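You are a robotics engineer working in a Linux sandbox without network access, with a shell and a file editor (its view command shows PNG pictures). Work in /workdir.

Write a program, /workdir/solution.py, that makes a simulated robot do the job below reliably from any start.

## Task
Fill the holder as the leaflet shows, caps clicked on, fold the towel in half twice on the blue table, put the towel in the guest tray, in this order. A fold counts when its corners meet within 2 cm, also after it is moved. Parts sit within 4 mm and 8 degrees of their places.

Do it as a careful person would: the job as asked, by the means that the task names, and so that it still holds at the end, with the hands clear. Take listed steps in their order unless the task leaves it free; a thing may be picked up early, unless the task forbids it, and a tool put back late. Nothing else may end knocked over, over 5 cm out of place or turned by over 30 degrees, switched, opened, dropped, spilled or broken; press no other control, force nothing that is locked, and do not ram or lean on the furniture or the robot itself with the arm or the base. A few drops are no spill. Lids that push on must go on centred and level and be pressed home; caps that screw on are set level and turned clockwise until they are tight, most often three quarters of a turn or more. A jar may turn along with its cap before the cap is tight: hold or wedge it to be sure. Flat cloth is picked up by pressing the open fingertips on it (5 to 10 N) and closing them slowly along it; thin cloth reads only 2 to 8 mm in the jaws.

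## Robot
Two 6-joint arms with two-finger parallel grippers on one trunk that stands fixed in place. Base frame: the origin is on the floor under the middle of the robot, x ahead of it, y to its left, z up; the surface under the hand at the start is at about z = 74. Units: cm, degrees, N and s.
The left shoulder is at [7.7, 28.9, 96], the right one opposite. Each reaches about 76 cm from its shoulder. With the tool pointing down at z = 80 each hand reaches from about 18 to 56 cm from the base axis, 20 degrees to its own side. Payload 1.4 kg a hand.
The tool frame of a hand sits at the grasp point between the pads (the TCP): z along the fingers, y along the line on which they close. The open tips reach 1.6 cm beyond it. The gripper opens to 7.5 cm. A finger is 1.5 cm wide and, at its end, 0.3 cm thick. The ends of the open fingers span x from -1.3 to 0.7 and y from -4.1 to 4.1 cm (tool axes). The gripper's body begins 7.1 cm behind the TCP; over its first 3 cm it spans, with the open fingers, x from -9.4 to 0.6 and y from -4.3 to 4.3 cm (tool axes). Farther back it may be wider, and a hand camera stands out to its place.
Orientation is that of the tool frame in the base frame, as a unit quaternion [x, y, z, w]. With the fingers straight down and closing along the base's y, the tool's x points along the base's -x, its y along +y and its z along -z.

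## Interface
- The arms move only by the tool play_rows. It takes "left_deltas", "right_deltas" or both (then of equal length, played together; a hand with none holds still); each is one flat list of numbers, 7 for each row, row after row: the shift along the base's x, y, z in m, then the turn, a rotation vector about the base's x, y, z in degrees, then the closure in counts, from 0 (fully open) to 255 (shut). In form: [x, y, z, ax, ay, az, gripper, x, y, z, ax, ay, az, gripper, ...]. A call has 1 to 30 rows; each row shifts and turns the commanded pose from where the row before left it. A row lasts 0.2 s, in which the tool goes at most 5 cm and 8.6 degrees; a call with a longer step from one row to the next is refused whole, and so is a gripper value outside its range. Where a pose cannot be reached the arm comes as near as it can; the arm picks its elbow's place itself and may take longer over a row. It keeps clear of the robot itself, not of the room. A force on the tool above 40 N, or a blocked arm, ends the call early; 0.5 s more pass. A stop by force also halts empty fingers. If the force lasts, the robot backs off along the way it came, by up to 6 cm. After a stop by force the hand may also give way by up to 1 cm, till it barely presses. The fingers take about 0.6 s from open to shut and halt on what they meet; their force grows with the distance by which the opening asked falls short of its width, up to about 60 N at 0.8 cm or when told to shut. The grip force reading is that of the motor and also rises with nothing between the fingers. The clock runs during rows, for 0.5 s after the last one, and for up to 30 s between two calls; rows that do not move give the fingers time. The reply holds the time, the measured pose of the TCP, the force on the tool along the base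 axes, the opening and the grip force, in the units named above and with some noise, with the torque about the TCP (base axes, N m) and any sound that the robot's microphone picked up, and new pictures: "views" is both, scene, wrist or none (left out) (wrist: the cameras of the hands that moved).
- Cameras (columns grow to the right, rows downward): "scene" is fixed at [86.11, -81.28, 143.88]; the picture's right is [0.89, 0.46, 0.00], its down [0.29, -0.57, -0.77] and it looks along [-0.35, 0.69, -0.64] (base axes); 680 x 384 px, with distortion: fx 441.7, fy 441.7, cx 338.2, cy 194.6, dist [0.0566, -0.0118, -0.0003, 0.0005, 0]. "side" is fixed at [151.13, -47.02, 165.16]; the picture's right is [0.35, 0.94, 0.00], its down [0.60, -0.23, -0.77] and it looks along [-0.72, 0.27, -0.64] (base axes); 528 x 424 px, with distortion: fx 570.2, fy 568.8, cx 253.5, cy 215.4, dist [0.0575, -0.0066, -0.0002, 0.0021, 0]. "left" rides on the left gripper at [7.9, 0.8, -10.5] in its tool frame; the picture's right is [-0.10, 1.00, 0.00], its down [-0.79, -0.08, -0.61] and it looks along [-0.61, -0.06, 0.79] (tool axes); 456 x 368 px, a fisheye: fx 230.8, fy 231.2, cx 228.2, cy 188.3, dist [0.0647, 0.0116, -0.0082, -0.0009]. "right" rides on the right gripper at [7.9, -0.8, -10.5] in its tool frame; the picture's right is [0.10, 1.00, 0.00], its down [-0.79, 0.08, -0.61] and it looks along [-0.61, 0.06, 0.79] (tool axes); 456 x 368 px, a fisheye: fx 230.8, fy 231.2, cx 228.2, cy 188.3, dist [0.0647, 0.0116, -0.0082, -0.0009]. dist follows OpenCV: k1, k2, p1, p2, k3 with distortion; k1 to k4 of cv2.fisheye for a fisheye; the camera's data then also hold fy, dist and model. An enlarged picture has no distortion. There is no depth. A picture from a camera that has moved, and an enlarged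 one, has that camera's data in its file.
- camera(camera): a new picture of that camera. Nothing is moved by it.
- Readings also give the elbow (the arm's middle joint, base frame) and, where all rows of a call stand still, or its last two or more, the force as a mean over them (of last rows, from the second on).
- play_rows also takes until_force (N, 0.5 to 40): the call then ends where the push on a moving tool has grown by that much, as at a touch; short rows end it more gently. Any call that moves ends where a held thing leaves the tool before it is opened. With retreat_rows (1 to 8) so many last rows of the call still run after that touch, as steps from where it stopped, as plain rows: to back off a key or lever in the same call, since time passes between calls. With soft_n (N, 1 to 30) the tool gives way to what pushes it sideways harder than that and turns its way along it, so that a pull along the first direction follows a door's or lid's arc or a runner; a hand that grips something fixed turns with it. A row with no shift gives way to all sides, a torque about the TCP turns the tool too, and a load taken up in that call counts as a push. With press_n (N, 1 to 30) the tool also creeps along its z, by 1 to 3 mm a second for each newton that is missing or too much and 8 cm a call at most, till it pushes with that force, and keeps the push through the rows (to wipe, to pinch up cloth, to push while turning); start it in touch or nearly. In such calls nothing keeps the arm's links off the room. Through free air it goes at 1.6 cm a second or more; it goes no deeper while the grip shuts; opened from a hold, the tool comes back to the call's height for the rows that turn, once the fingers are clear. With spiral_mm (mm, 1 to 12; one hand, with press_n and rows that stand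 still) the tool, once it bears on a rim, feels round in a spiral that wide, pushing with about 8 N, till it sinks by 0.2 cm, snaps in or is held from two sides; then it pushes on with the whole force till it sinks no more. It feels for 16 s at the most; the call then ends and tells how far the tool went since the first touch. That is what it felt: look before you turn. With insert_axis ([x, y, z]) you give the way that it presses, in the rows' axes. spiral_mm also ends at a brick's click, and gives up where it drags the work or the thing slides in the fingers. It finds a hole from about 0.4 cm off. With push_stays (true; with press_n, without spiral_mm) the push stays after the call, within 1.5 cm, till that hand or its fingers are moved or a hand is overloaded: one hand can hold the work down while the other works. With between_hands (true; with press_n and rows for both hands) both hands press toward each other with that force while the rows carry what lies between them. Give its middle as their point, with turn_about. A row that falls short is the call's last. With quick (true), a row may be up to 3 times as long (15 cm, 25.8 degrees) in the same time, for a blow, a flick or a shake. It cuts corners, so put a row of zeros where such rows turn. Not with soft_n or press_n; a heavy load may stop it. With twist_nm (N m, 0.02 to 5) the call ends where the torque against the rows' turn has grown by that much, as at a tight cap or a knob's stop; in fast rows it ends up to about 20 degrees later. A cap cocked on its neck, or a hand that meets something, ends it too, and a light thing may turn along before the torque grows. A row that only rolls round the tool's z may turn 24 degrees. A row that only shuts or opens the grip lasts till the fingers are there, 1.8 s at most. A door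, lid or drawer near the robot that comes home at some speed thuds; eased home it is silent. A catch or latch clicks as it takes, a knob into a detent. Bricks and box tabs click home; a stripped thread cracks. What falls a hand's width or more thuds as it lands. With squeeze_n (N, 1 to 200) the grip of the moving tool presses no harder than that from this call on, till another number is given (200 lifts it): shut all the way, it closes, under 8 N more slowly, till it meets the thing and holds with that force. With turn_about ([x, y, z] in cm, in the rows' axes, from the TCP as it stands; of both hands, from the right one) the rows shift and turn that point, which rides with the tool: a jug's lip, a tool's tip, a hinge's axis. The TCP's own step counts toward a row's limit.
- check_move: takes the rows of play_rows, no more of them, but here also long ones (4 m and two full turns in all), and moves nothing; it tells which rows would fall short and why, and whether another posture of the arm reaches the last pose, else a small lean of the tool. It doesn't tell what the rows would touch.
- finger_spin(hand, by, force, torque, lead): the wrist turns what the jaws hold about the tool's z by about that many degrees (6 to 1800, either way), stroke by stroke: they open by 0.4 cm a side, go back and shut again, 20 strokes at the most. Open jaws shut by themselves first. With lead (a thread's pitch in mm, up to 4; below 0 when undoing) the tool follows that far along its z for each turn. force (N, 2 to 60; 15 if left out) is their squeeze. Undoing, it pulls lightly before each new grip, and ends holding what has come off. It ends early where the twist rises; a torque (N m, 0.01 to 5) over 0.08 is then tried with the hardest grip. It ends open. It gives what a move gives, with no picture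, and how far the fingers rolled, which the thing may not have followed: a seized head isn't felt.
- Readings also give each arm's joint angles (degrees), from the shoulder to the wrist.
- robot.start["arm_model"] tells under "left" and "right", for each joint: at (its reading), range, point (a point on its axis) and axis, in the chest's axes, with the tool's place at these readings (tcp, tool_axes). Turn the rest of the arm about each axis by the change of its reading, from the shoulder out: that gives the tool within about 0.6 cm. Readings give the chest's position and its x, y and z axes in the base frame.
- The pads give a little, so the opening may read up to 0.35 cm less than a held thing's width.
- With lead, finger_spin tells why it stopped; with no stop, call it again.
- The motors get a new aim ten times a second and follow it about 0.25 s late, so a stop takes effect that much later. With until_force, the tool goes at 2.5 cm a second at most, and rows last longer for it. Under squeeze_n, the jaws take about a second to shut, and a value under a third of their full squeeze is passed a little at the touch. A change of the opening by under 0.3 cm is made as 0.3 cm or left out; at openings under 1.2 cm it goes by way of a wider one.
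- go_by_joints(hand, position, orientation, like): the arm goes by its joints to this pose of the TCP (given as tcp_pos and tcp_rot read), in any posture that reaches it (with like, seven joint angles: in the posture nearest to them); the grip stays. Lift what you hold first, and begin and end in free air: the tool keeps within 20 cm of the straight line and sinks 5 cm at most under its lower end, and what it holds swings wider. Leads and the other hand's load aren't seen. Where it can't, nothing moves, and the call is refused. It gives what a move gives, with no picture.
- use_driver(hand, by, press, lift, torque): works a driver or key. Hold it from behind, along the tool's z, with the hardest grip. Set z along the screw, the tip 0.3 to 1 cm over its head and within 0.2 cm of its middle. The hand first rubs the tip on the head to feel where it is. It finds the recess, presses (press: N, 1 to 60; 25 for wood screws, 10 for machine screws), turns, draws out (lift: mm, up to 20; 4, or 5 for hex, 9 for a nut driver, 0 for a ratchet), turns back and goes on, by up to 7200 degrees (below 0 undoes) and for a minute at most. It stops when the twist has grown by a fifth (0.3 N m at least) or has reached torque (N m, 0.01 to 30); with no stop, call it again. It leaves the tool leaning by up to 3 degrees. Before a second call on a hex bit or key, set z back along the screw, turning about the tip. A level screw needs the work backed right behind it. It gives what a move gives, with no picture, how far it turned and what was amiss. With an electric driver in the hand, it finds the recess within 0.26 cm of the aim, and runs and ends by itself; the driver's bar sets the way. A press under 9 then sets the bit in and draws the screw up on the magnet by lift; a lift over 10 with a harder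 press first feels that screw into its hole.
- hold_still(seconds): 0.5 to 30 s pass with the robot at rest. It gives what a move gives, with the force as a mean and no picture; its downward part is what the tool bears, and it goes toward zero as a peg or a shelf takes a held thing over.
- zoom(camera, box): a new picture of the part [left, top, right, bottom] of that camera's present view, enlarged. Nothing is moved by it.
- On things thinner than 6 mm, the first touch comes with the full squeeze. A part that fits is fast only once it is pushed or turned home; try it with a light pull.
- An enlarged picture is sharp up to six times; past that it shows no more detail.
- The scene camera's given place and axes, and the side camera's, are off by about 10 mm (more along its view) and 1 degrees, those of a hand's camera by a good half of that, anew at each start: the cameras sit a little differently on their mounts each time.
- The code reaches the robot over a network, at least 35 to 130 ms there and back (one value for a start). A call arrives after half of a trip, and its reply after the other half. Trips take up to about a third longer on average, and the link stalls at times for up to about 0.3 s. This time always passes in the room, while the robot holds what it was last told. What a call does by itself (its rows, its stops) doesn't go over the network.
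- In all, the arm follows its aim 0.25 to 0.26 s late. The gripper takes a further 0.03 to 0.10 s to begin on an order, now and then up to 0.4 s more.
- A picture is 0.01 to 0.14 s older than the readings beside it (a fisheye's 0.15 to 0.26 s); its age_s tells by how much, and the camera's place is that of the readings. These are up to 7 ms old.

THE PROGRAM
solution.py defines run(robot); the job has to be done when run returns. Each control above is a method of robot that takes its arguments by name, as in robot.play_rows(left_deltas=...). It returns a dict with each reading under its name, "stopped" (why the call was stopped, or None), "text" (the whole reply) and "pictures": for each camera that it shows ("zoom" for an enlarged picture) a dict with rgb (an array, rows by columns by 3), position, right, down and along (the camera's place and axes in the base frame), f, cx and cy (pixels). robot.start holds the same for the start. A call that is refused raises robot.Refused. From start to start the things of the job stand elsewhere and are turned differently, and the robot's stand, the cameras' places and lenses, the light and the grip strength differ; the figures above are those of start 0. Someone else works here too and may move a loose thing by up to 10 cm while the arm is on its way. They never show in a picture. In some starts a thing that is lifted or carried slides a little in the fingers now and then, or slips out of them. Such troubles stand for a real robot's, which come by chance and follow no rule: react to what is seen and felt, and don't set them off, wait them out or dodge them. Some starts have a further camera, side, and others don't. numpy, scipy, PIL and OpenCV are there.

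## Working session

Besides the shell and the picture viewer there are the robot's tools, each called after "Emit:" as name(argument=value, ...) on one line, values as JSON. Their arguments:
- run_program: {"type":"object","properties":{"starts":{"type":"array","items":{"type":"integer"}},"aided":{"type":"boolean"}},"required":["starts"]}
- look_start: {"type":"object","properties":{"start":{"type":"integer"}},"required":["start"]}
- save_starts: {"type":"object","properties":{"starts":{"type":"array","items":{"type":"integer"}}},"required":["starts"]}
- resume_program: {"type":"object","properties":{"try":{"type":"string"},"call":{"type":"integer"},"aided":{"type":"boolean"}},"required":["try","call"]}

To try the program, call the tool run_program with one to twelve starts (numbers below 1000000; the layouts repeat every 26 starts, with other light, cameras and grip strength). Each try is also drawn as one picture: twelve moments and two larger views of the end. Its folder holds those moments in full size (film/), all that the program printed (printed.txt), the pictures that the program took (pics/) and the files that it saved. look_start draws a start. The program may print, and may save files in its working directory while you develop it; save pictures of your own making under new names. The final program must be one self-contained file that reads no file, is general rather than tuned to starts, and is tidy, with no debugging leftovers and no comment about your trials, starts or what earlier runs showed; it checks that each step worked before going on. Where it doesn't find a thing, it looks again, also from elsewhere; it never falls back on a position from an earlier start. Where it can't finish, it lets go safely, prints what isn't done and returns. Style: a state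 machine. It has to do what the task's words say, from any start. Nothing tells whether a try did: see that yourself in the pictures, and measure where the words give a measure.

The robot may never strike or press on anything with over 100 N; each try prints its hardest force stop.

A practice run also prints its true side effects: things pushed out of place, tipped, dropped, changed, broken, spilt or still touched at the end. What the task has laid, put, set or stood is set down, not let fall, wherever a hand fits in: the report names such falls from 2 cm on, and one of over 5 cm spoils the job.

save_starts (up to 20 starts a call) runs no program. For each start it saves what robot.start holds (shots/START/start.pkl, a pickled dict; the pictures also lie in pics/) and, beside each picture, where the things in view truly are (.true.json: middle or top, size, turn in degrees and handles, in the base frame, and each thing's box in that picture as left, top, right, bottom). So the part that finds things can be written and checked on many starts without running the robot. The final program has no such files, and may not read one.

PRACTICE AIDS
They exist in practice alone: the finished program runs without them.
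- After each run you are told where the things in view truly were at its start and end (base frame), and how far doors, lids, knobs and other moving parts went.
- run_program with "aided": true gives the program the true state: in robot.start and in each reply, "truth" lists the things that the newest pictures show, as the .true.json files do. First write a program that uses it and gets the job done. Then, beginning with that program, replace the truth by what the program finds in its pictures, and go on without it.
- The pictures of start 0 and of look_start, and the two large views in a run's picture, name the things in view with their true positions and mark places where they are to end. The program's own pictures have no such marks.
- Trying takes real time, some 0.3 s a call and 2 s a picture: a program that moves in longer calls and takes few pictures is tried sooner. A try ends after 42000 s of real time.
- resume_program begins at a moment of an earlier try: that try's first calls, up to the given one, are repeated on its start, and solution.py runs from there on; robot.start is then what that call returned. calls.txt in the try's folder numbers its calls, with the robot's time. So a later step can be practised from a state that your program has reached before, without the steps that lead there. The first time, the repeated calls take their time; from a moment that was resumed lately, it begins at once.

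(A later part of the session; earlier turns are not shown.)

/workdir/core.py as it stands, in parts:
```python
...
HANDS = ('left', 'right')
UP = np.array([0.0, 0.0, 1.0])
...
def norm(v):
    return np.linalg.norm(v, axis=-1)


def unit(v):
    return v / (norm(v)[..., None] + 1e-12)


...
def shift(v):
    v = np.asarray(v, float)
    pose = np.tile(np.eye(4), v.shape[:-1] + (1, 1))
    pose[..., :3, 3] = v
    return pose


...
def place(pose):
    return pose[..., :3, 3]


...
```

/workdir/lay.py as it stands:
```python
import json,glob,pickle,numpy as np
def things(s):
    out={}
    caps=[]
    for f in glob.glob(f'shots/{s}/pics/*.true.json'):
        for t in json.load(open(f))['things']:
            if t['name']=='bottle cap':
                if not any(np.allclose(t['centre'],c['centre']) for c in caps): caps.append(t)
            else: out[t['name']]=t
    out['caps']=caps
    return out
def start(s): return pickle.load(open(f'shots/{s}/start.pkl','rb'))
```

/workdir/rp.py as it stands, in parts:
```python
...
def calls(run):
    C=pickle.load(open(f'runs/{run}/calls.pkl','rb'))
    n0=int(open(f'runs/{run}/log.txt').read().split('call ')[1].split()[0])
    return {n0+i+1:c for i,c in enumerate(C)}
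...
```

Emit:
run_program(starts=[0,1,2,3,4,5,6,7,8,9,10,11], aided=true)

```text
start 0: the program ran to its end; ended at 322 s after 256 calls; force stops 0; side effects: none; picture: runs/017_start0/film.png
truly, at the start (base frame, cm): mini shampoo bottle middle [22.2, 4.5, 77.6], turned -44.0 degrees; mini hair oil bottle middle [37.7, 16.0, 77.6], turned 0.0 degrees; mini body wash bottle middle [39.8, 27.1, 77.6], turned 13.0 degrees; mini lotion bottle middle [32.6, -6.4, 77.6], turned -63.0 degrees; talc shaker middle [45.0, 12.4, 77.3], turned -27.0 degrees; bottle cap middle [21.5, 10.8, 74.8], turned -145.0 degrees; bottle cap middle [32.0, 6.0, 74.8], turned -31.0 degrees; bottle cap middle [32.2, 20.5, 74.8], turned -26.0 degrees; bottle cap middle [46.5, 3.4, 74.8], turned 89.0 degrees; towel middle [53.1, -16.4, 76.1], its own corners [[44.6, -13.7, 74.3], [55.3, -21.4, 74.3], [56.1, -24.1, 77.1], [46.2, -5.3, 74.3]], 24% lying open; blue table top [64.3, 4.9, 74.0], turned -45.0 degrees; tray top [75.0, -30.8, 74.5], turned -31.0 degrees; bottle holder middle [63.3, 3.9, 75.2], turned -45.0 degrees
truly, at the end (base frame, cm): mini shampoo bottle middle [55.5, 11.8, 78.4], turned 24.0 degrees; mini hair oil bottle middle [59.3, 7.9, 78.4], turned 3.0 degrees; mini body wash bottle middle [63.2, 3.9, 78.4], turned -6.0 degrees; mini lotion bottle middle [67.2, -0.1, 78.4], turned -77.0 degrees; talc shaker middle [71.4, -4.0, 78.1], turned -67.0 degrees; bottle cap middle [21.5, 10.8, 74.8], turned -145.0 degrees; bottle cap middle [39.6, 9.4, 74.8], turned -35.0 degrees; bottle cap middle [32.2, 20.5, 74.8], turned -26.0 degrees; bottle cap middle [47.5, 2.9, 74.8], turned 77.0 degrees; towel middle [53.1, -16.4, 76.1], its own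 corners [[44.6, -13.7, 74.3], [55.3, -21.4, 74.3], [56.1, -24.1, 77.1], [46.2, -5.3, 74.3]], 24% lying open; blue table top [64.3, 4.9, 74.0], turned -45.0 degrees; tray top [75.0, -30.8, 74.5], turned -31.0 degrees; bottle holder middle [63.3, 3.9, 75.2], turned -45.0 degrees; leaflet middle [72.7, 30.7, 87.3], turned -45.0 degrees; guest tray middle [75.0, -30.8, 75.4], turned -31.0 degrees
['the cap does not snap onto the lotion', 'the cap does not go into its place', 'the cap does not snap onto the lotion', 'the cap does not snap onto the lotion', 'there is no way to grip the things that are left', 'there is no way to grip the things that are left'] ['talc', 'lotion', 'body wash', 'hair oil', 'shampoo']

start 1: the program ran to its end; ended at 273 s after 215 calls; force stops 0; side effects: none; picture: runs/017_start1/film.png
truly, at the start (base frame, cm): mini shampoo bottle middle [39.1, 24.1, 77.6], turned 162.0 degrees; mini hair oil bottle middle [45.8, 20.2, 77.6], turned -49.0 degrees; mini body wash bottle middle [63.1, 29.2, 77.6], turned 98.0 degrees; mini lotion bottle middle [47.6, 12.4, 77.6], turned -126.0 degrees; talc shaker middle [62.0, 17.7, 77.3], turned 94.0 degrees; bottle cap middle [56.7, 24.6, 74.8], turned -175.0 degrees; bottle cap middle [47.8, 29.5, 74.8], turned -65.0 degrees; bottle cap middle [49.9, 39.3, 74.8], turned -116.0 degrees; bottle cap middle [41.1, 12.0, 74.8], turned -56.0 degrees; towel middle [38.3, -8.0, 76.2], its own corners [[33.3, 1.0, 74.3], [35.7, -12.7, 74.3], [36.0, -19.7, 76.2], [40.3, 4.4, 74.3]], 25% lying open; blue table top [59.0, -2.0, 74.0], turned -90.0 degrees; tray top [43.5, -34.5, 74.5], turned -79.0 degrees; bottle holder middle [57.5, -2.0, 75.2], turned -90.0 degrees; guest tray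 middle [43.5, -34.5, 75.4], turned -79.0 degrees
truly, at the end (base frame, cm): mini shampoo bottle middle [57.4, 9.3, 78.4], turned 119.0 degrees; mini hair oil bottle middle [57.4, 3.7, 78.4], turned -78.0 degrees; mini body wash bottle middle [57.6, -1.9, 78.4], turned 68.0 degrees; mini lotion bottle middle [57.6, -7.7, 78.4], turned -171.0 degrees; talc shaker middle [57.6, -13.3, 78.1], turned 81.0 degrees; bottle cap middle [57.6, -1.9, 81.9], turned 160.0 degrees; bottle cap middle [57.4, 3.7, 81.9], turned -92.0 degrees; bottle cap middle [57.4, 9.3, 81.9], turned -150.0 degrees; bottle cap middle [57.6, -7.7, 81.9], turned -83.0 degrees; towel middle [38.3, -8.0, 76.2], its own corners [[33.3, 1.0, 74.3], [35.7, -12.7, 74.3], [36.0, -19.7, 76.2], [40.3, 4.4, 74.3]], 25% lying open; blue table top [59.0, -2.0, 74.0], turned -90.0 degrees; tray top [43.5, -34.5, 74.5], turned -79.0 degrees; bottle holder middle [57.5, -2.0, 75.2], turned -90.0 degrees; leaflet middle [81.0, -0.1, 87.3], turned -83.0 degrees; guest tray middle [43.5, -34.5, 75.4], turned -79.0 degrees
[] ['talc', 'lotion+', 'body wash+', 'hair oil+', 'shampoo+']

start 2: the program ran to its end; ended at 407 s after 363 calls; force stops 0; side effects: none; picture: runs/017_start2/film.png
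truly, at the start (base frame, cm): mini shampoo bottle middle [41.1, 31.4, 77.6], turned 142.0 degrees; mini hair oil bottle middle [34.6, 44.3, 77.6], turned 103.0 degrees; mini body wash bottle middle [54.0, 56.1, 77.6], turned 42.0 degrees; mini lotion bottle middle [27.9, 45.7, 77.6], turned -70.0 degrees; talc shaker middle [40.2, 38.6, 77.3], turned 101.0 degrees; bottle cap middle [54.5, 44.8, 74.8], turned 1.0 degrees; bottle cap middle [65.0, 42.8, 74.8], turned 104.0 degrees; bottle cap middle [53.5, 38.2, 74.8], turned 4.0 degrees; bottle cap middle [47.5, 35.4, 74.8], turned 57.0 degrees; towel middle [43.0, 13.5, 76.1], its own corners [[44.4, 22.6, 74.3], [38.2, 10.8, 74.3], [36.0, 10.0, 77.1], [52.5, 21.3, 74.4]], 23% lying open; blue table top [59.0, 18.0, 74.0], turned -90.0 degrees; tray top [45.3, -10.5, 74.5], turned -93.0 degrees; guest tray middle [45.3, -10.5, 75.4], turned -93.0 degrees; bottle holder middle [57.5, 18.0, 75.2], turned -90.0 degrees
truly, at the end (base frame, cm): mini shampoo bottle middle [57.5, 29.3, 78.4], turned 94.0 degrees; mini hair oil bottle middle [57.6, 23.5, 78.4], turned 24.0 degrees; mini body wash bottle middle [57.4, 18.1, 78.4], turned -30.0 degrees; mini lotion bottle middle [57.6, 12.3, 78.4], turned -110.0 degrees; talc shaker middle [57.4, 6.8, 78.1], turned 76.0 degrees; bottle cap middle [57.5, 29.3, 81.9], turned -16.0 degrees; bottle cap middle [57.6, 23.5, 81.9], turned 84.0 degrees; bottle cap middle [57.4, 18.1, 81.9], turned -20.0 degrees; bottle cap middle [57.6, 12.3, 81.9], turned 30.0 degrees; towel middle [43.0, 13.5, 76.1], its own corners [[44.4, 22.6, 74.3], [38.2, 10.8, 74.3], [36.0, 10.0, 77.1], [52.5, 21.3, 74.4]], 23% lying open; blue table top [59.0, 18.0, 74.0], turned -90.0 degrees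; tray top [45.3, -10.5, 74.5], turned -93.0 degrees; bottle holder middle [57.5, 18.0, 75.2], turned -90.0 degrees; leaflet middle [77.7, 9.0, 87.3], turned -106.0 degrees; guest tray middle [45.3, -10.5, 75.4], turned -93.0 degrees
['the cap does not go into its place', 'the cap does not go into its place', 'the cap does not snap onto the shampoo'] ['talc', 'lotion+', 'body wash+', 'hair oil+', 'shampoo+']

start 3: the program ran to its end; ended at 442 s after 339 calls; force stops 0; side effects: none; picture: runs/017_start3/film.png
truly, at the start (base frame, cm): mini shampoo bottle middle [51.7, 18.0, 77.6], turned 176.0 degrees; mini hair oil bottle middle [76.4, 18.5, 77.6], turned 27.0 degrees; mini body wash bottle middle [32.2, 11.8, 77.6], turned 161.0 degrees; mini lotion bottle middle [62.8, 14.0, 77.6], turned -108.0 degrees; talc shaker middle [52.3, 7.5, 77.3], turned 70.0 degrees; bottle cap middle [45.7, 26.6, 74.8], turned -64.0 degrees; bottle cap middle [54.1, 23.5, 74.8], turned 90.0 degrees; bottle cap middle [52.6, 38.9, 74.8], turned -158.0 degrees; bottle cap middle [46.7, 10.9, 74.8], turned 67.0 degrees; towel middle [46.9, -14.5, 76.3], its own corners [[43.2, -5.2, 74.3], [43.0, -18.4, 74.3], [44.2, -27.9, 74.3], [49.9, -3.6, 74.3]], 26% lying open; blue table top [64.0, -7.0, 74.0], turned -90.0 degrees; tray top [48.2, -42.3, 74.5], turned -119.0 degrees; bottle holder middle [62.5, -7.0, 75.2], turned -90.0 degrees; guest tray middle [48.2, -42.3, 75.4], turned -119.0 degrees
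truly, at the end (base frame, cm): mini shampoo bottle middle [62.6, 4.1, 78.4], turned 169.0 degrees; mini hair oil bottle middle [62.6, -1.5, 78.4], turned 37.0 degrees; mini body wash bottle middle [62.6, -7.0, 78.4], turned 179.0 degrees; mini lotion bottle middle [62.6, -12.5, 78.4], turned -145.0 degrees; talc shaker middle [62.6, -18.2, 78.1], turned 57.0 degrees; bottle cap middle [62.6, -7.0, 81.9], turned -91.0 degrees; bottle cap middle [62.6, -1.5, 81.9], turned 69.0 degrees; bottle cap middle [62.6, 4.1, 81.9], turned 167.0 degrees; bottle cap middle [62.6, -12.5, 81.9], turned 37.0 degrees; towel middle [46.9, -14.5, 76.3], its own corners [[43.2, -5.2, 74.3], [43.0, -18.4, 74.3], [44.2, -27.9, 74.3], [49.9, -3.6, 74.3]], 26% lying open; blue table top [64.0, -7.0, 74.0], turned -90.0 degrees; tray top [48.2, -42.3, 74.5], turned -119.0 degrees; bottle holder middle [62.5, -7.0, 75.2], turned -90.0 degrees; leaflet middle [78.0, -17.1, 87.3], turned -87.0 degrees; guest tray middle [48.2, -42.3, 75.4], turned -119.0 degrees
['the cap does not go into its place', 'the cap does not go into its place'] ['talc', 'lotion+', 'body wash+', 'shampoo+', 'hair oil+']

start 4: the program ran to its end; ended at 348 s after 265 calls; force stops 0; side effects: none; picture: runs/017_start4/film.png
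truly, at the start (base frame, cm): mini shampoo bottle middle [34.3, 53.0, 77.6], turned -91.0 degrees; mini hair oil bottle middle [24.2, 27.5, 77.6], turned 127.0 degrees; mini body wash bottle middle [24.8, 61.6, 77.6], turned 143.0 degrees; mini lotion bottle middle [17.9, 60.2, 77.6], turned -6.0 degrees; talc shaker middle [36.6, 66.9, 77.3], turned 11.0 degrees; bottle cap middle [5.5, 45.2, 74.8], turned -90.0 degrees; bottle cap middle [24.7, 36.7, 74.8], turned 48.0 degrees; bottle cap middle [31.8, 47.9, 74.8], turned -61.0 degrees; bottle cap middle [23.6, 46.9, 74.8], turned -168.0 degrees; towel middle [40.3, 22.2, 76.1], its own corners [[35.9, 29.8, 74.3], [38.6, 17.0, 74.3], [37.1, 15.2, 76.9], [43.8, 34.2, 74.3]], 24% lying open; blue table top [50.2, 40.3, 74.0], turned -45.0 degrees; tray top [65.7, 8.3, 74.5], turned -51.0 degrees; bottle holder middle [49.1, 39.2, 75.2], turned -45.0 degrees
truly, at the end (base frame, cm): mini shampoo bottle middle [41.2, 47.2, 78.4], turned -43.0 degrees; mini hair oil bottle middle [45.2, 43.4, 78.4], turned -149.0 degrees; mini body wash bottle middle [49.1, 39.2, 78.4], turned 51.0 degrees; mini lotion bottle middle [53.2, 35.2, 78.4], turned -67.0 degrees; talc shaker middle [57.1, 31.3, 78.1], turned -36.0 degrees; bottle cap middle [5.5, 45.2, 74.8], turned -90.0 degrees; bottle cap middle [49.1, 39.2, 81.9], turned -4.0 degrees; bottle cap middle [45.2, 43.4, 81.9], turned -92.0 degrees; bottle cap middle [53.2, 35.2, 81.9], turned 126.0 degrees; towel middle [40.3, 22.2, 76.1], its own corners [[35.9, 29.8, 74.3], [38.6, 17.0, 74.3], [37.1, 15.2, 76.9], [43.8, 34.2, 74.3]], 24% lying open; blue table top [50.2, 40.3, 74.0], turned -45.0 degrees; tray top [65.7, 8.3, 74.5], turned -51.0 degrees; bottle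 holder middle [49.1, 39.2, 75.2], turned -45.0 degrees
['the cap has been moved'] ['talc', 'lotion+', 'body wash+', 'hair oil+', 'shampoo']

start 5: the program ran to its end; ended at 438 s after 341 calls; force stops 0; side effects: none; picture: runs/017_start5/film.png
truly, at the start (base frame, cm): mini shampoo bottle middle [62.9, 23.8, 77.6], turned -33.0 degrees; mini hair oil bottle middle [49.2, -2.2, 77.6], turned -1.0 degrees; mini body wash bottle middle [61.0, 8.9, 77.6], turned 176.0 degrees; mini lotion bottle middle [37.8, 15.1, 77.6], turned 175.0 degrees; talc shaker middle [49.3, 23.8, 77.3], turned -138.0 degrees; bottle cap middle [42.3, 2.0, 74.8], turned -66.0 degrees; bottle cap middle [57.3, 14.8, 74.8], turned -147.0 degrees; bottle cap middle [29.3, -1.4, 74.8], turned 117.0 degrees; bottle cap middle [42.4, 20.4, 74.8], turned -88.0 degrees; towel middle [39.8, -16.1, 76.1], its own corners [[42.7, -7.1, 74.3], [34.6, -17.9, 74.3], [32.4, -18.2, 76.8], [50.1, -9.1, 74.5]], 24% lying open; blue table top [59.0, -12.0, 74.0], turned -90.0 degrees; tray top [48.1, -41.3, 74.5], turned -102.0 degrees; bottle holder middle [57.5, -12.0, 75.2], turned -90.0 degrees; guest tray middle [48.1, -41.3, 75.4], turned -102.0 degrees
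truly, at the end (base frame, cm): mini shampoo bottle middle [57.4, -0.9, 78.4], turned -59.0 degrees; mini hair oil bottle middle [57.5, -6.5, 78.4], turned 0.0 degrees; mini body wash bottle middle [57.6, -12.0, 78.4], turned 172.0 degrees; mini lotion bottle middle [57.5, -17.7, 78.4], turned 134.0 degrees; talc shaker middle [57.6, -23.2, 78.1], turned 177.0 degrees; bottle cap middle [57.5, -17.7, 81.9], turned -93.0 degrees; bottle cap middle [57.5, -6.5, 81.9], turned -166.0 degrees; bottle cap middle [57.6, -12.0, 81.9], turned 86.0 degrees; bottle cap middle [57.4, -0.9, 81.9], turned -105.0 degrees; towel middle [39.8, -16.1, 76.1], its own corners [[42.7, -7.1, 74.3], [34.6, -17.9, 74.3], [32.4, -18.2, 76.8], [50.1, -9.1, 74.5]], 24% lying open; blue table top [59.0, -12.0, 74.0], turned -90.0 degrees; tray top [48.1, -41.3, 74.5], turned -102.0 degrees; bottle holder middle [57.5, -12.0, 75.2], turned -90.0 degrees; leaflet middle [79.7, -5.6, 87.3], turned -99.0 degrees; guest tray middle [48.1, -41.3, 75.4], turned -102.0 degrees
['the hair oil has been moved', 'the cap does not go into its place', 'the cap does not snap onto the hair oil'] ['lotion+', 'talc', 'body wash+', 'hair oil+', 'shampoo+']

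start 6: the program ran to its end; ended at 358 s after 264 calls; force stops 0; side effects: none; picture: runs/017_start6/film.png
truly, at the start (base frame, cm): mini shampoo bottle middle [47.7, 12.6, 77.6], turned 77.0 degrees; mini hair oil bottle middle [50.3, -3.4, 77.6], turned 110.0 degrees; mini body wash bottle middle [56.1, 30.5, 77.6], turned 128.0 degrees; mini lotion bottle middle [55.2, 11.6, 77.6], turned -19.0 degrees; talc shaker middle [28.8, 6.5, 77.3], turned 2.0 degrees; bottle cap middle [58.2, 5.9, 74.8], turned -74.0 degrees; bottle cap middle [32.8, -2.3, 74.8], turned -29.0 degrees; bottle cap middle [36.0, 9.8, 74.8], turned -11.0 degrees; bottle cap middle [42.2, 20.2, 74.8], turned 7.0 degrees; towel middle [44.4, -16.5, 76.4], its own corners [[41.8, -7.2, 74.3], [39.3, -19.4, 74.3], [37.8, -23.8, 77.9], [48.5, -4.7, 74.3]], 24% lying open; blue table top [59.0, -12.0, 74.0], turned -90.0 degrees; tray top [49.1, -52.2, 74.5], turned -106.0 degrees; bottle holder middle [57.5, -12.0, 75.2], turned -90.0 degrees
truly, at the end (base frame, cm): mini shampoo bottle middle [57.6, -0.9, 78.4], turned 69.0 degrees; mini hair oil bottle middle [57.6, -6.3, 78.4], turned 85.0 degrees; mini body wash bottle middle [57.6, -12.0, 78.4], turned 87.0 degrees; mini lotion bottle middle [57.6, -17.6, 78.4], turned -44.0 degrees; talc shaker middle [57.5, -23.2, 78.1], turned -49.0 degrees; bottle cap middle [57.6, -0.9, 81.9], turned -49.0 degrees; bottle cap middle [57.6, -12.0, 81.9], turned -56.0 degrees; bottle cap middle [57.6, -17.6, 81.9], turned -51.0 degrees; bottle cap middle [57.6, -6.3, 81.9], turned -22.0 degrees; towel middle [44.4, -16.5, 76.4], its own corners [[41.8, -7.2, 74.3], [39.3, -19.4, 74.3], [37.8, -23.8, 77.9],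 [48.0, -4.7, 74.3]], 24% lying open; blue table top [59.0, -12.0, 74.0], turned -90.0 degrees; tray top [49.1, -52.2, 74.5], turned -106.0 degrees; bottle holder middle [57.5, -12.0, 75.2], turned -90.0 degrees; leaflet middle [78.5, -5.0, 87.3], turned -81.0 degrees; guest tray middle [49.1, -52.2, 75.4], turned -106.0 degrees
[] ['talc', 'lotion+', 'body wash+', 'hair oil+', 'shampoo+']

start 7: the program ran to its end; ended at 363 s after 298 calls; force stops 0; side effects: none; picture: runs/017_start7/film.png
truly, at the start (base frame, cm): mini shampoo bottle middle [40.4, 33.3, 77.6], turned 161.0 degrees; mini hair oil bottle middle [38.5, 55.8, 77.6], turned 54.0 degrees; mini body wash bottle middle [30.6, 24.4, 77.6], turned 17.0 degrees; mini lotion bottle middle [43.6, 42.8, 77.6], turned -162.0 degrees; talc shaker middle [31.8, 41.4, 77.3], turned -5.0 degrees; bottle cap middle [35.8, 22.4, 74.8], turned -46.0 degrees; bottle cap middle [21.2, 40.0, 74.8], turned -19.0 degrees; bottle cap middle [43.9, 27.1, 74.8], turned 70.0 degrees; bottle cap middle [25.4, 28.1, 74.8], turned -24.0 degrees; towel middle [52.0, 6.1, 76.2], its own corners [[44.9, 13.0, 74.3], [50.3, 0.8, 74.3], [52.0, -3.6, 76.5], [50.2, 18.1, 74.3]], 24% lying open; blue table top [64.3, 26.2, 74.0], turned -45.0 degrees; tray top [75.7, -10.7, 74.5], turned -36.0 degrees; bottle holder middle [63.3, 25.1, 75.2], turned -45.0 degrees; leaflet middle [69.5, 44.5, 87.3], turned -45.0 degrees
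truly, at the end (base frame, cm): mini shampoo bottle middle [55.4, 33.1, 78.4], turned 145.0 degrees; mini hair oil bottle middle [59.2, 29.0, 78.4], turned 14.0 degrees; mini body wash bottle middle [63.4, 25.1, 78.4], turned 56.0 degrees; mini lotion bottle middle [67.3, 21.2, 78.4], turned 168.0 degrees; talc shaker middle [71.2, 17.3, 78.1], turned 5.0 degrees; bottle cap middle [67.3, 21.2, 81.9], turned -41.0 degrees; bottle cap middle [21.2, 40.0, 74.8], turned -19.0 degrees; bottle cap middle [63.4, 25.1, 81.9], turned 69.0 degrees; bottle cap middle [25.4, 28.1, 74.8], turned -24.0 degrees; towel middle [52.0, 6.1, 76.2], its own corners [[44.9, 13.0, 74.3], [50.3, 0.8, 74.3], [52.0, -3.6, 76.5], [50.2, 18.1, 74.3]], 24% lying open; blue table top [64.3, 26.2, 74.0], turned -45.0 degrees; tray top [75.7, -10.7, 74.5], turned -36.0 degrees; bottle holder middle [63.3, 25.1, 75.2], turned -45.0 degrees
['the cap does not go into its place', 'the cap does not go into its place', 'the cap has been moved', 'the fingers closed to 0.0 cm on the cap', 'the fingers closed to 0.0 cm on the cap', 'the fingers closed to 0.0 cm on the cap'] ['talc', 'lotion+', 'body wash+', 'hair oil', 'shampoo']

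start 8: the program ran to its end; ended at 419 s after 315 calls; force stops 0; side effects: none; picture: runs/017_start8/film.png
truly, at the start (base frame, cm): mini shampoo bottle middle [69.6, 21.6, 77.6], turned -65.0 degrees; mini hair oil bottle middle [47.2, 11.8, 77.6], turned -151.0 degrees; mini body wash bottle middle [44.0, 19.3, 77.6], turned 171.0 degrees; mini lotion bottle middle [50.2, 25.9, 77.6], turned -160.0 degrees; talc shaker middle [56.4, 20.4, 77.3], turned 166.0 degrees; bottle cap middle [64.5, 2.7, 74.8], turned 32.0 degrees; bottle cap middle [60.3, 9.2, 74.8], turned -127.0 degrees; bottle cap middle [55.0, 0.1, 74.8], turned 70.0 degrees; bottle cap middle [70.8, 1.9, 74.8], turned 51.0 degrees; towel middle [35.0, -3.3, 76.1], its own corners [[41.0, 4.4, 74.3], [29.8, -2.9, 74.3], [21.8, -8.8, 74.6], [47.0, 1.3, 74.3]], 26% lying open; blue table top [54.4, -14.9, 74.0], turned -135.0 degrees; tray top [23.7, -28.8, 74.5], turned -148.0 degrees; guest tray middle [23.7, -28.8, 75.4], turned -148.0 degrees; bottle holder middle [53.4, -13.8, 75.2], turned -135.0 degrees
truly, at the end (base frame, cm): mini shampoo bottle middle [61.3, -5.9, 78.4], turned -106.0 degrees; mini hair oil bottle middle [57.2, -9.8, 78.4], turned -162.0 degrees; mini body wash bottle middle [53.5, -13.7, 78.4], turned 128.0 degrees; mini lotion bottle middle [49.6, -17.7, 78.4], turned 157.0 degrees; talc shaker middle [45.6, -21.7, 78.1], turned 127.0 degrees; bottle cap middle [57.2, -9.8, 81.9], turned 12.0 degrees; bottle cap middle [53.5, -13.7, 81.9], turned -148.0 degrees; bottle cap middle [49.6, -17.7, 81.9], turned 55.0 degrees; bottle cap middle [70.8, 1.9, 74.8], turned 51.0 degrees; towel middle [35.0, -3.3, 76.1], its own corners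 [[41.0, 4.4, 74.3], [29.8, -2.9, 74.3], [21.8, -8.8, 74.6], [47.0, 1.3, 74.3]], 26% lying open; blue table top [54.4, -14.9, 74.0], turned -135.0 degrees; tray top [23.7, -28.8, 74.5], turned -148.0 degrees; bottle holder middle [53.4, -13.8, 75.2], turned -135.0 degrees; leaflet middle [73.1, -24.3, 87.3], turned -133.0 degrees; guest tray middle [23.7, -28.8, 75.4], turned -148.0 degrees
['the cap does not snap onto the hair oil', 'the cap does not snap onto the hair oil', 'there is no way to grip the things that are left', 'there is no way to grip the things that are left', 'there is no way to grip the things that are left', 'there is no way to grip the things that are left'] ['talc', 'lotion+', 'body wash+', 'hair oil+', 'shampoo']

start 9: the program ran to its end; ended at 466 s after 418 calls; force stops 0; side effects: none; picture: runs/017_start9/film.png
truly, at the start (base frame, cm): mini shampoo bottle middle [52.2, 16.8, 77.6], turned 161.0 degrees; mini hair oil bottle middle [68.2, 28.1, 77.6], turned -171.0 degrees; mini body wash bottle middle [55.9, 23.9, 77.6], turned -159.0 degrees; mini lotion bottle middle [36.8, 41.5, 77.6], turned -45.0 degrees; talc shaker middle [66.5, 39.8, 77.3], turned 69.0 degrees; bottle cap middle [40.2, 27.5, 74.8], turned 140.0 degrees; bottle cap middle [46.8, 25.1, 74.8], turned 162.0 degrees; bottle cap middle [35.2, 32.8, 74.8], turned -22.0 degrees; bottle cap middle [50.5, 37.2, 74.8], turned -179.0 degrees; towel middle [44.9, -0.2, 76.2], its own corners [[40.5, 7.6, 74.3], [42.4, -5.3, 74.3], [42.3, -8.3, 78.3], [47.5, 12.1, 74.4]], 23% lying open; blue table top [64.0, 3.0, 74.0], turned -90.0 degrees; tray top [49.3, -31.7, 74.5], turned -68.0 degrees; guest tray middle [49.3, -31.7, 75.4], turned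 -68.0 degrees; bottle holder middle [62.5, 3.0, 75.2], turned -90.0 degrees
truly, at the end (base frame, cm): mini shampoo bottle middle [62.5, 14.1, 78.4], turned 149.0 degrees; mini hair oil bottle middle [62.5, 8.5, 78.4], turned 173.0 degrees; mini body wash bottle middle [62.6, 2.9, 78.4], turned -160.0 degrees; mini lotion bottle middle [62.6, -2.7, 78.4], turned -96.0 degrees; talc shaker middle [62.6, -8.3, 78.1], turned 23.0 degrees; bottle cap middle [62.6, -2.7, 81.9], turned 114.0 degrees; bottle cap middle [62.5, 14.1, 81.9], turned 152.0 degrees; bottle cap middle [62.6, 2.9, 81.9], turned -54.0 degrees; bottle cap middle [62.5, 8.5, 81.9], turned 151.0 degrees; towel middle [44.9, -0.2, 76.2], its own corners [[40.5, 7.6, 74.3], [42.4, -5.3, 74.3], [42.3, -8.3, 78.3], [47.5, 12.1, 74.4]], 23% lying open; blue table top [64.0, 3.0, 74.0], turned -90.0 degrees; tray top [49.3, -31.7, 74.5], turned -68.0 degrees; bottle holder middle [62.5, 3.0, 75.2], turned -90.0 degrees; leaflet middle [79.6, -7.7, 87.3], turned -95.0 degrees; guest tray middle [49.3, -31.7, 75.4], turned -68.0 degrees
['the cap does not go into its place', 'the cap does not go into its place', 'the cap does not go into its place', 'the cap does not go into its place'] ['talc', 'lotion+', 'body wash+', 'hair oil+', 'shampoo+']

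start 10: the program ran to its end; ended at 316 s after 228 calls; force stops 0; side effects: none; picture: runs/017_start10/film.png
truly, at the start (base frame, cm): mini shampoo bottle middle [45.1, 30.0, 77.6], turned 141.0 degrees; mini hair oil bottle middle [50.9, 25.2, 77.6], turned -102.0 degrees; mini body wash bottle middle [31.4, 12.1, 77.6], turned -39.0 degrees; mini lotion bottle middle [30.9, 5.8, 77.6], turned 87.0 degrees; talc shaker middle [38.8, 17.5, 77.3], turned 5.0 degrees; bottle cap middle [46.8, 38.3, 74.8], turned 135.0 degrees; bottle cap middle [45.4, 21.2, 74.8], turned 160.0 degrees; bottle cap middle [54.0, 31.1, 74.8], turned 13.0 degrees; bottle cap middle [26.1, 20.1, 74.8], turned 174.0 degrees; towel middle [45.5, -6.1, 76.2], its own corners [[44.8, 3.4, 74.3], [41.6, -10.1, 74.3], [39.7, -9.8, 77.0], [52.7, 3.5, 74.3]], 22% lying open; blue table top [59.0, -2.0, 74.0], turned -90.0 degrees; tray top [50.7, -39.1, 74.5], turned -67.0 degrees; bottle holder middle [57.5, -2.0, 75.2], turned -90.0 degrees; guest tray middle [50.7, -39.1, 75.4], turned -67.0 degrees; leaflet middle [73.8, 1.8, 87.3], turned -84.0 degrees
truly, at the end (base frame, cm): mini shampoo bottle middle [57.6, 9.1, 78.4], turned 86.0 degrees; mini hair oil bottle middle [57.6, 3.4, 78.4], turned -109.0 degrees; mini body wash bottle middle [57.5, -2.0, 78.4], turned -39.0 degrees; mini lotion bottle middle [57.6, -7.6, 78.4], turned 26.0 degrees; talc shaker middle [57.6, -13.3, 78.1], turned -33.0 degrees; bottle cap middle [57.6, 9.1, 81.9], turned 101.0 degrees; bottle cap middle [57.5, -2.0, 81.9], turned 141.0 degrees; bottle cap middle [57.6, 3.4, 81.9], turned -16.0 degrees; bottle cap middle [57.6, -7.6, 81.9], turned 129.0 degrees; towel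 middle [45.5, -6.1, 76.2], its own corners [[44.8, 3.4, 74.3], [41.6, -10.1, 74.3], [39.7, -9.8, 77.0], [52.7, 3.5, 74.3]], 22% lying open; blue table top [59.0, -2.0, 74.0], turned -90.0 degrees; tray top [50.7, -39.1, 74.5], turned -67.0 degrees; bottle holder middle [57.5, -2.0, 75.2], turned -90.0 degrees; leaflet middle [73.8, 1.8, 87.3], turned -84.0 degrees; guest tray middle [50.7, -39.1, 75.4], turned -67.0 degrees
[] ['talc', 'lotion+', 'body wash+', 'hair oil+', 'shampoo+']

start 11: the program ran to its end; ended at 408 s after 308 calls; force stops 0; side effects: none; picture: runs/017_start11/film.png
truly, at the start (base frame, cm): mini shampoo bottle middle [47.9, 29.6, 77.6], turned 35.0 degrees; mini hair oil bottle middle [30.9, 48.5, 77.6], turned -173.0 degrees; mini body wash bottle middle [33.0, 16.1, 77.6], turned -88.0 degrees; mini lotion bottle middle [41.9, 19.9, 77.6], turned -124.0 degrees; talc shaker middle [26.8, 23.8, 77.3], turned 107.0 degrees; bottle cap middle [20.0, 22.1, 74.8], turned 82.0 degrees; bottle cap middle [34.2, 7.4, 74.8], turned 52.0 degrees; bottle cap middle [36.5, 33.7, 74.8], turned -138.0 degrees; bottle cap middle [22.1, 8.8, 74.8], turned -66.0 degrees; towel middle [50.9, -0.7, 76.3], its own corners [[44.9, 6.8, 74.3], [49.6, -5.6, 74.3], [50.2, -9.4, 78.6], [51.9, 12.0, 74.5]], 24% lying open; blue table top [60.8, 15.6, 74.0], turned -45.0 degrees; tray top [74.5, -20.1, 74.5], turned -36.0 degrees; bottle holder middle [59.8, 14.5, 75.2], turned -45.0 degrees
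truly, at the end (base frame, cm): mini shampoo bottle middle [51.8, 22.3, 78.4], turned -4.0 degrees; mini hair oil bottle middle [55.7, 18.4, 78.4], turned 137.0 degrees; mini body wash bottle middle [59.7, 14.4, 78.4], turned -76.0 degrees; mini lotion bottle middle [63.6, 10.4, 78.4], turned -127.0 degrees; talc shaker middle [67.7, 6.5, 78.1], turned 164.0 degrees; bottle cap middle [55.7, 18.4, 81.9], turned -6.0 degrees; bottle cap middle [63.6, 10.4, 81.9], turned 72.0 degrees; bottle cap middle [59.7, 14.4, 81.9], turned -161.0 degrees; bottle cap middle [22.1, 8.8, 74.8], turned -66.0 degrees; towel middle [50.9, -0.7, 76.3], its own corners [[44.9, 6.8, 74.3], [49.6, -5.6, 74.3], [50.2, -9.4, 78.6], [51.9, 12.0, 74.5]], 24% lying open; blue table top [60.8, 15.6, 74.0], turned -45.0 degrees; tray top [74.5, -20.1, 74.5], turned -36.0 degrees
['the fingers closed to 0.0 cm on the cap', 'the fingers closed to 0.0 cm on the cap', 'the fingers closed to 0.0 cm on the cap'] ['talc', 'lotion+', 'body wash+', 'hair oil+', 'shampoo']
```

```bash
cd /workdir && cat > s6.py <<'E'
from rp import *
import re
# for each look with a held cap near a bottle: true offset cap-bottle in the tool's heading axes, then the touches
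for s in sys.argv[2:]:
    run=f'{sys.argv[1]}_start{s}'; C=calls(run); R={}; print('---',s); log=open(f'runs/{run}/log.txt').read().split('\n')
    lines={int(l.split()[0]):l for l in log if l[:1].isdigit()}; out=''
    for n,(c,k,r) in C.items():
        R.update(r); l=lines[n]
        for h in HANDS:
            if not(2.1<R[h+'_finger_gap']<2.6 and R[h+'_finger_force']>12): continue
            P=shift(R[h+'_tcp_pos']); P[:3,:3]=Rotation.from_quat(R[h+'_tcp_rot']).as_matrix()
            if 'pick_up>grip' in l: print(out); out='%d %s tilt %.0f:'%(n,h[0],np.degrees(np.arccos(-P[2,2])))
            if c=='camera' and 'fit_in>look' in l:
                T=[t for t in r['truth'] if 'cap' in t['name'] and norm(np.array(t['centre'])-place(P))<4]
                B=[t for t in r['truth'] if 'mini' in t['name'] and norm(np.array(t['centre'])-place(P)+(0,0,7))<4.5]
                if T and B:
                    d=np.array(T[0]['centre'])-B[0]['centre']; y=unit(P[:3,1]*(1,1,0)); x=np.cross(y,UP)
                    out+=' [%.1f %.1f z%.1f t%d/%d]'%(d@x,d@y,T[0]['centre'][2]-P[2,3],T[0]['tilt'],B[0]['tilt'])
            if 'until_force' in k: out+=' %.2f%s'%(P[2,3],'s' if r['stopped'] else '')
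            if 'push' in l: out+=' p%.1f'%P[2,3]+('!' if r.get('heard') else '')
    print(out)
E
python s6.py 017 0 1 2 3 5 8 9 | cut -c1-420
```

```text
--- 0

142 r tilt 53: [-0.1 -0.0 z-2.3 t0/0] 85.07 [0.1 -0.2 z-2.5 t0/0] 84.48 p83.6 p84.4 [0.2 -0.1 z-2.5 t0/0] 85.27 [0.3 -0.0 z-2.6 t2/0] 85.34 [0.6 -0.1 z-2.6 t1/0] 85.40 [0.0 -0.1 z-2.6 t2/0] 85.31 [0.5 -0.1 z-2.6 t1/0] 85.31 [0.2 -0.1 z-2.7 t3/0] 85.29 85.34 77.23
215 r tilt 53: [0.1 -0.2 z-2.9 t1/0] 85.59 p85.0 p84.3 p85.1 [0.4 0.1 z-2.7 t29/0] 85.31 85.31 [0.4 -0.2 z-2.8 t30/0] 85.35 p84.4 p85.0 77.82
--- 1

131 r tilt 29: [0.0 -0.1 z-0.7 t0/0] 82.74 p82.6 p82.4 p82.2! p82.7
156 l tilt 39: [0.0 0.0 z-1.9 t1/0] 83.79 p83.5 p83.1! p83.7
178 l tilt 31: [0.1 -0.0 z-1.8 t0/0] 83.77 p83.5 p83.2! p83.7
200 l tilt 31: [0.0 0.0 z-1.7 t1/0] 83.73 p83.4 p83.1! p83.6
--- 2

133 l tilt 27: [0.5 -0.3 z-1.0 t1/0] 82.99 p82.8 p82.6! p82.9
156 l tilt 17: [0.4 -0.1 z-1.1 t1/0] 83.84s [0.1 -0.1 z-1.2 t0/0] 83.72 [0.3 0.1 z-1.2 t1/0] 83.93s [-0.3 -0.1 z-1.1 t1/0] 83.10 p83.0 p82.8 p82.6! p83.0
197 l tilt 18: [0.3 -0.3 z-1.0 t0/0] 84.03s [0.1 -0.1 z-1.1 t1/0] 83.61s [0.6 -0.0 z-1.1 t0/0] 84.22s [-0.5 0.1 z-1.1 t1/0] 83.97s [0.6 0.2 z-1.0 t1/0] 83.89s [0.3 -0.2 z-1.1 t1/0] 83.74s [0.7 -0.4 z-1.0 t1/0] 83.84s [-0.3 0.9 z-1.0 t1/0] 84.06s [0.6 0.1 z-1.0 t0/0] 84.25s [-0.2 -0.0 z-1.1 t2/0] 83.24 83.26 [0.1 -0.1 z-1.0 t0/0] 83.98s [0.4 -0.1 z-1.0 t0/0] 83.80s 75.92
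290 l tilt 36: [0.9 0.1 z-0.6 t1/0] 83.45 [0.4 -0.2 z-0.6 t3/0] 83.53s [0.3 -0.3 z-0.6 t7/0] 83.27 [0.0 0.0 z-0.7 t8/0] 82.69 p82.4 p82.2! p82.6
331 l tilt 18: [0.3 0.1 z-1.3 t1/0] 83.98s [0.1 0.1 z-1.3 t1/0] 84.46 p83.2 p84.2 [0.3 -0.0 z-1.4 t0/0] 84.53 p83.0! p83.7
--- 3

141 r tilt 40: [0.2 0.0 z-1.6 t1/0] 84.48s [0.5 0.0 z-1.5 t2/0] 84.35 [0.3 0.1 z-1.6 t5/0] 84.41 [-0.4 0.0 z-1.6 t6/0] 84.00 83.95 [0.4 0.1 z-1.6 t5/0] 84.40 [0.1 0.1 z-1.6 t7/0] 84.38 [0.6 -0.1 z-1.6 t6/0] 84.31 [0.2 -0.1 z-1.6 t8/0] 84.50s [1.2 -0.0 z-1.6 t8/0] 84.27 [-0.1 -0.1 z-1.6 t11/0] 83.74 p83.2 p82.8! p83.5
222 l tilt 51: [0.3 0.1 z-2.0 t1/0] 84.39 [0.1 -0.1 z-2.0 t0/0] 84.07s p83.4 p83.0! p83.9
251 l tilt 47: [0.4 -0.0 z-1.9 t1/0] 84.16 84.17 [0.0 0.0 z-1.9 t0/0] 83.89 p83.3 p83.0! p83.8
282 l tilt 40: [0.2 0.1 z-1.9 t0/0] 84.67s [0.9 0.1 z-1.9 t1/0] 84.65 [0.7 -0.0 z-1.8 t2/0] 84.63 [-0.7 -0.1 z-2.0 t5/0] 84.17 84.18 [-0.1 0.2 z-1.8 t2/0] 84.81s [0.3 0.1 z-1.6 t2/0] 84.63 [0.7 -0.1 z-1.9 t1/0] 83.80 p83.4 p83.0! p83.9
--- 5

147 r tilt 18: [0.4 -0.2 z-1.1 t1/0] 83.66s [0.1 -0.0 z-1.2 t0/0] 83.70s [0.6 -0.0 z-1.2 t2/0] 83.96s [-0.3 -0.0 z-1.2 t3/0] 83.10 p82.9 p82.7! p83.0
186 r tilt 28: [0.6 0.1 z-1.1 t1/0] 83.89 [0.2 -0.1 z-1.1 t1/0] 84.02s [0.7 -0.0 z-1.1 t5/0] 84.00s [-0.7 -0.2 z-1.2 t9/0] 83.16 p82.9 p82.7! p83.2
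228 l tilt 46: [0.5 0.1 z-2.1 t1/0] 85.00s [0.1 -0.2 z-2.2 t2/0] 84.94 [0.4 -0.3 z-2.1 t2/0] 84.94 [-0.1 -0.2 z-2.3 t4/0] 84.88 [0.3 -0.1 z-2.2 t3/0] 85.02s [0.2 0.0 z-2.1 t5/0] 84.95 [0.6 -0.1 z-2.1 t3/0] 84.80 [0.2 0.0 z-2.2 t5/0] 84.21 p83.7 p83.5 p85.0 76.73
302 l tilt 47: [0.2 -0.1 z-2.2 t1/0] 84.19 p83.6 p83.3! p84.1
325 l tilt 39: [-0.0 -0.1 z-1.8 t0/0] 84.15 83.87 p83.4 p83.1! p83.7
--- 8

138 r tilt 30: [0.2 0.0 z-1.2 t0/0] 83.94s [0.6 0.0 z-1.2 t1/0] 84.02s [0.9 -0.0 z-1.2 t0/0] 84.12s [-0.7 -0.0 z-1.3 t4/0] 83.17 p83.0 p82.8! p83.1
179 l tilt 45: [0.3 -0.3 z-1.5 t1/0] 84.34 [-0.4 -0.3 z-1.4 t1/0] 84.15 [-0.2 -0.1 z-1.4 t1/0] 84.31s [-0.6 -0.1 z-1.4 t1/0] 84.07 [-0.1 -0.1 z-1.4 t0/0] 83.39 p83.0 p82.7! p83.6
225 l tilt 51: [0.2 -0.5 z-1.6 t1/0] 84.55 [-0.0 -0.1 z-1.7 t0/0] 83.67 p83.2 p83.0 p83.9 [0.1 -0.2 z-1.7 t1/0] 84.33 [-0.2 -0.1 z-1.6 t0/0] 84.31 [0.1 -0.1 z-1.7 t0/0] 84.48 [-0.6 -0.1 z-1.7 t2/0] 84.28 [0.1 -0.1 z-1.7 t1/0] 83.68 p83.2 p83.0 p84.0 76.22
297 l tilt 45: [0.1 -0.1 z-1.5 t1/0] 83.47 p83.2 p82.8 p82.3! p83.5
--- 9

138 l tilt 49: [0.4 0.3 z-0.7 t1/0] 83.46 [0.0 0.1 z-0.8 t0/0] 83.50 [0.2 0.1 z-0.7 t0/0] 83.62 [-0.5 0.2 z-0.8 t1/0] 83.29 [-0.0 0.2 z-0.8 t0/0] 83.56 [-0.1 0.3 z-0.7 t1/0] 83.39 [0.2 0.1 z-0.8 t1/0] 83.39 [0.2 0.1 z-0.8 t0/0] 83.52s [0.8 0.0 z-0.8 t0/0] 83.52 [-0.3 0.3 z-0.8 t1/0] 83.47 [-0.1 0.3 z-0.8 t1/0] 83.62 [0.2 0.1 z-0.8 t0/0] 83.24 75.53
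226 l tilt 49: [0.1 0.3 z-1.1 t0/0] 83.83 [0.0 0.1 z-1.1 t1/0] 83.08s p82.5 p82.2! p83.0
257 l tilt 43: [0.2 -0.1 z-1.0 t1/0] 83.46 [-0.2 0.0 z-1.2 t0/0] 83.02 p82.7 p82.4 p82.0! p83.0
288 l tilt 37: [0.3 0.0 z-1.2 t1/0] 83.20 p82.8 p82.5! p83.0
310 l tilt 44: [0.3 0.4 z-0.7 t1/0] 83.58 [0.2 0.3 z-0.7 t0/0] 83.57 [0.3 0.3 z-0.8 t1/0] 83.67 [-0.4 0.3 z-0.9 t1/0] 83.44 [0.2 0.5 z-0.8 t0/0] 83.66 [0.2 0.3 z-0.7 t1/0] 83.51 [0.2 0.1 z-0.8 t0/0] 83.49 [0.3 0.2 z-0.7 t1/0] 83.58 [0.5 0.2 z-0.8 t1/0] 83.62 [-0.2 0.3 z-0.8 t2/0] 83.55 [0.1 0.3 z-0.8 t1/0] 83.65 [0.1 0.5 z-0.7 t1/0] 83.84s 75.63
402 l tilt 37: [-0.1 0.1 z-0.9 t1/0] 82.84 p82.6 p82.3! p82.8
```

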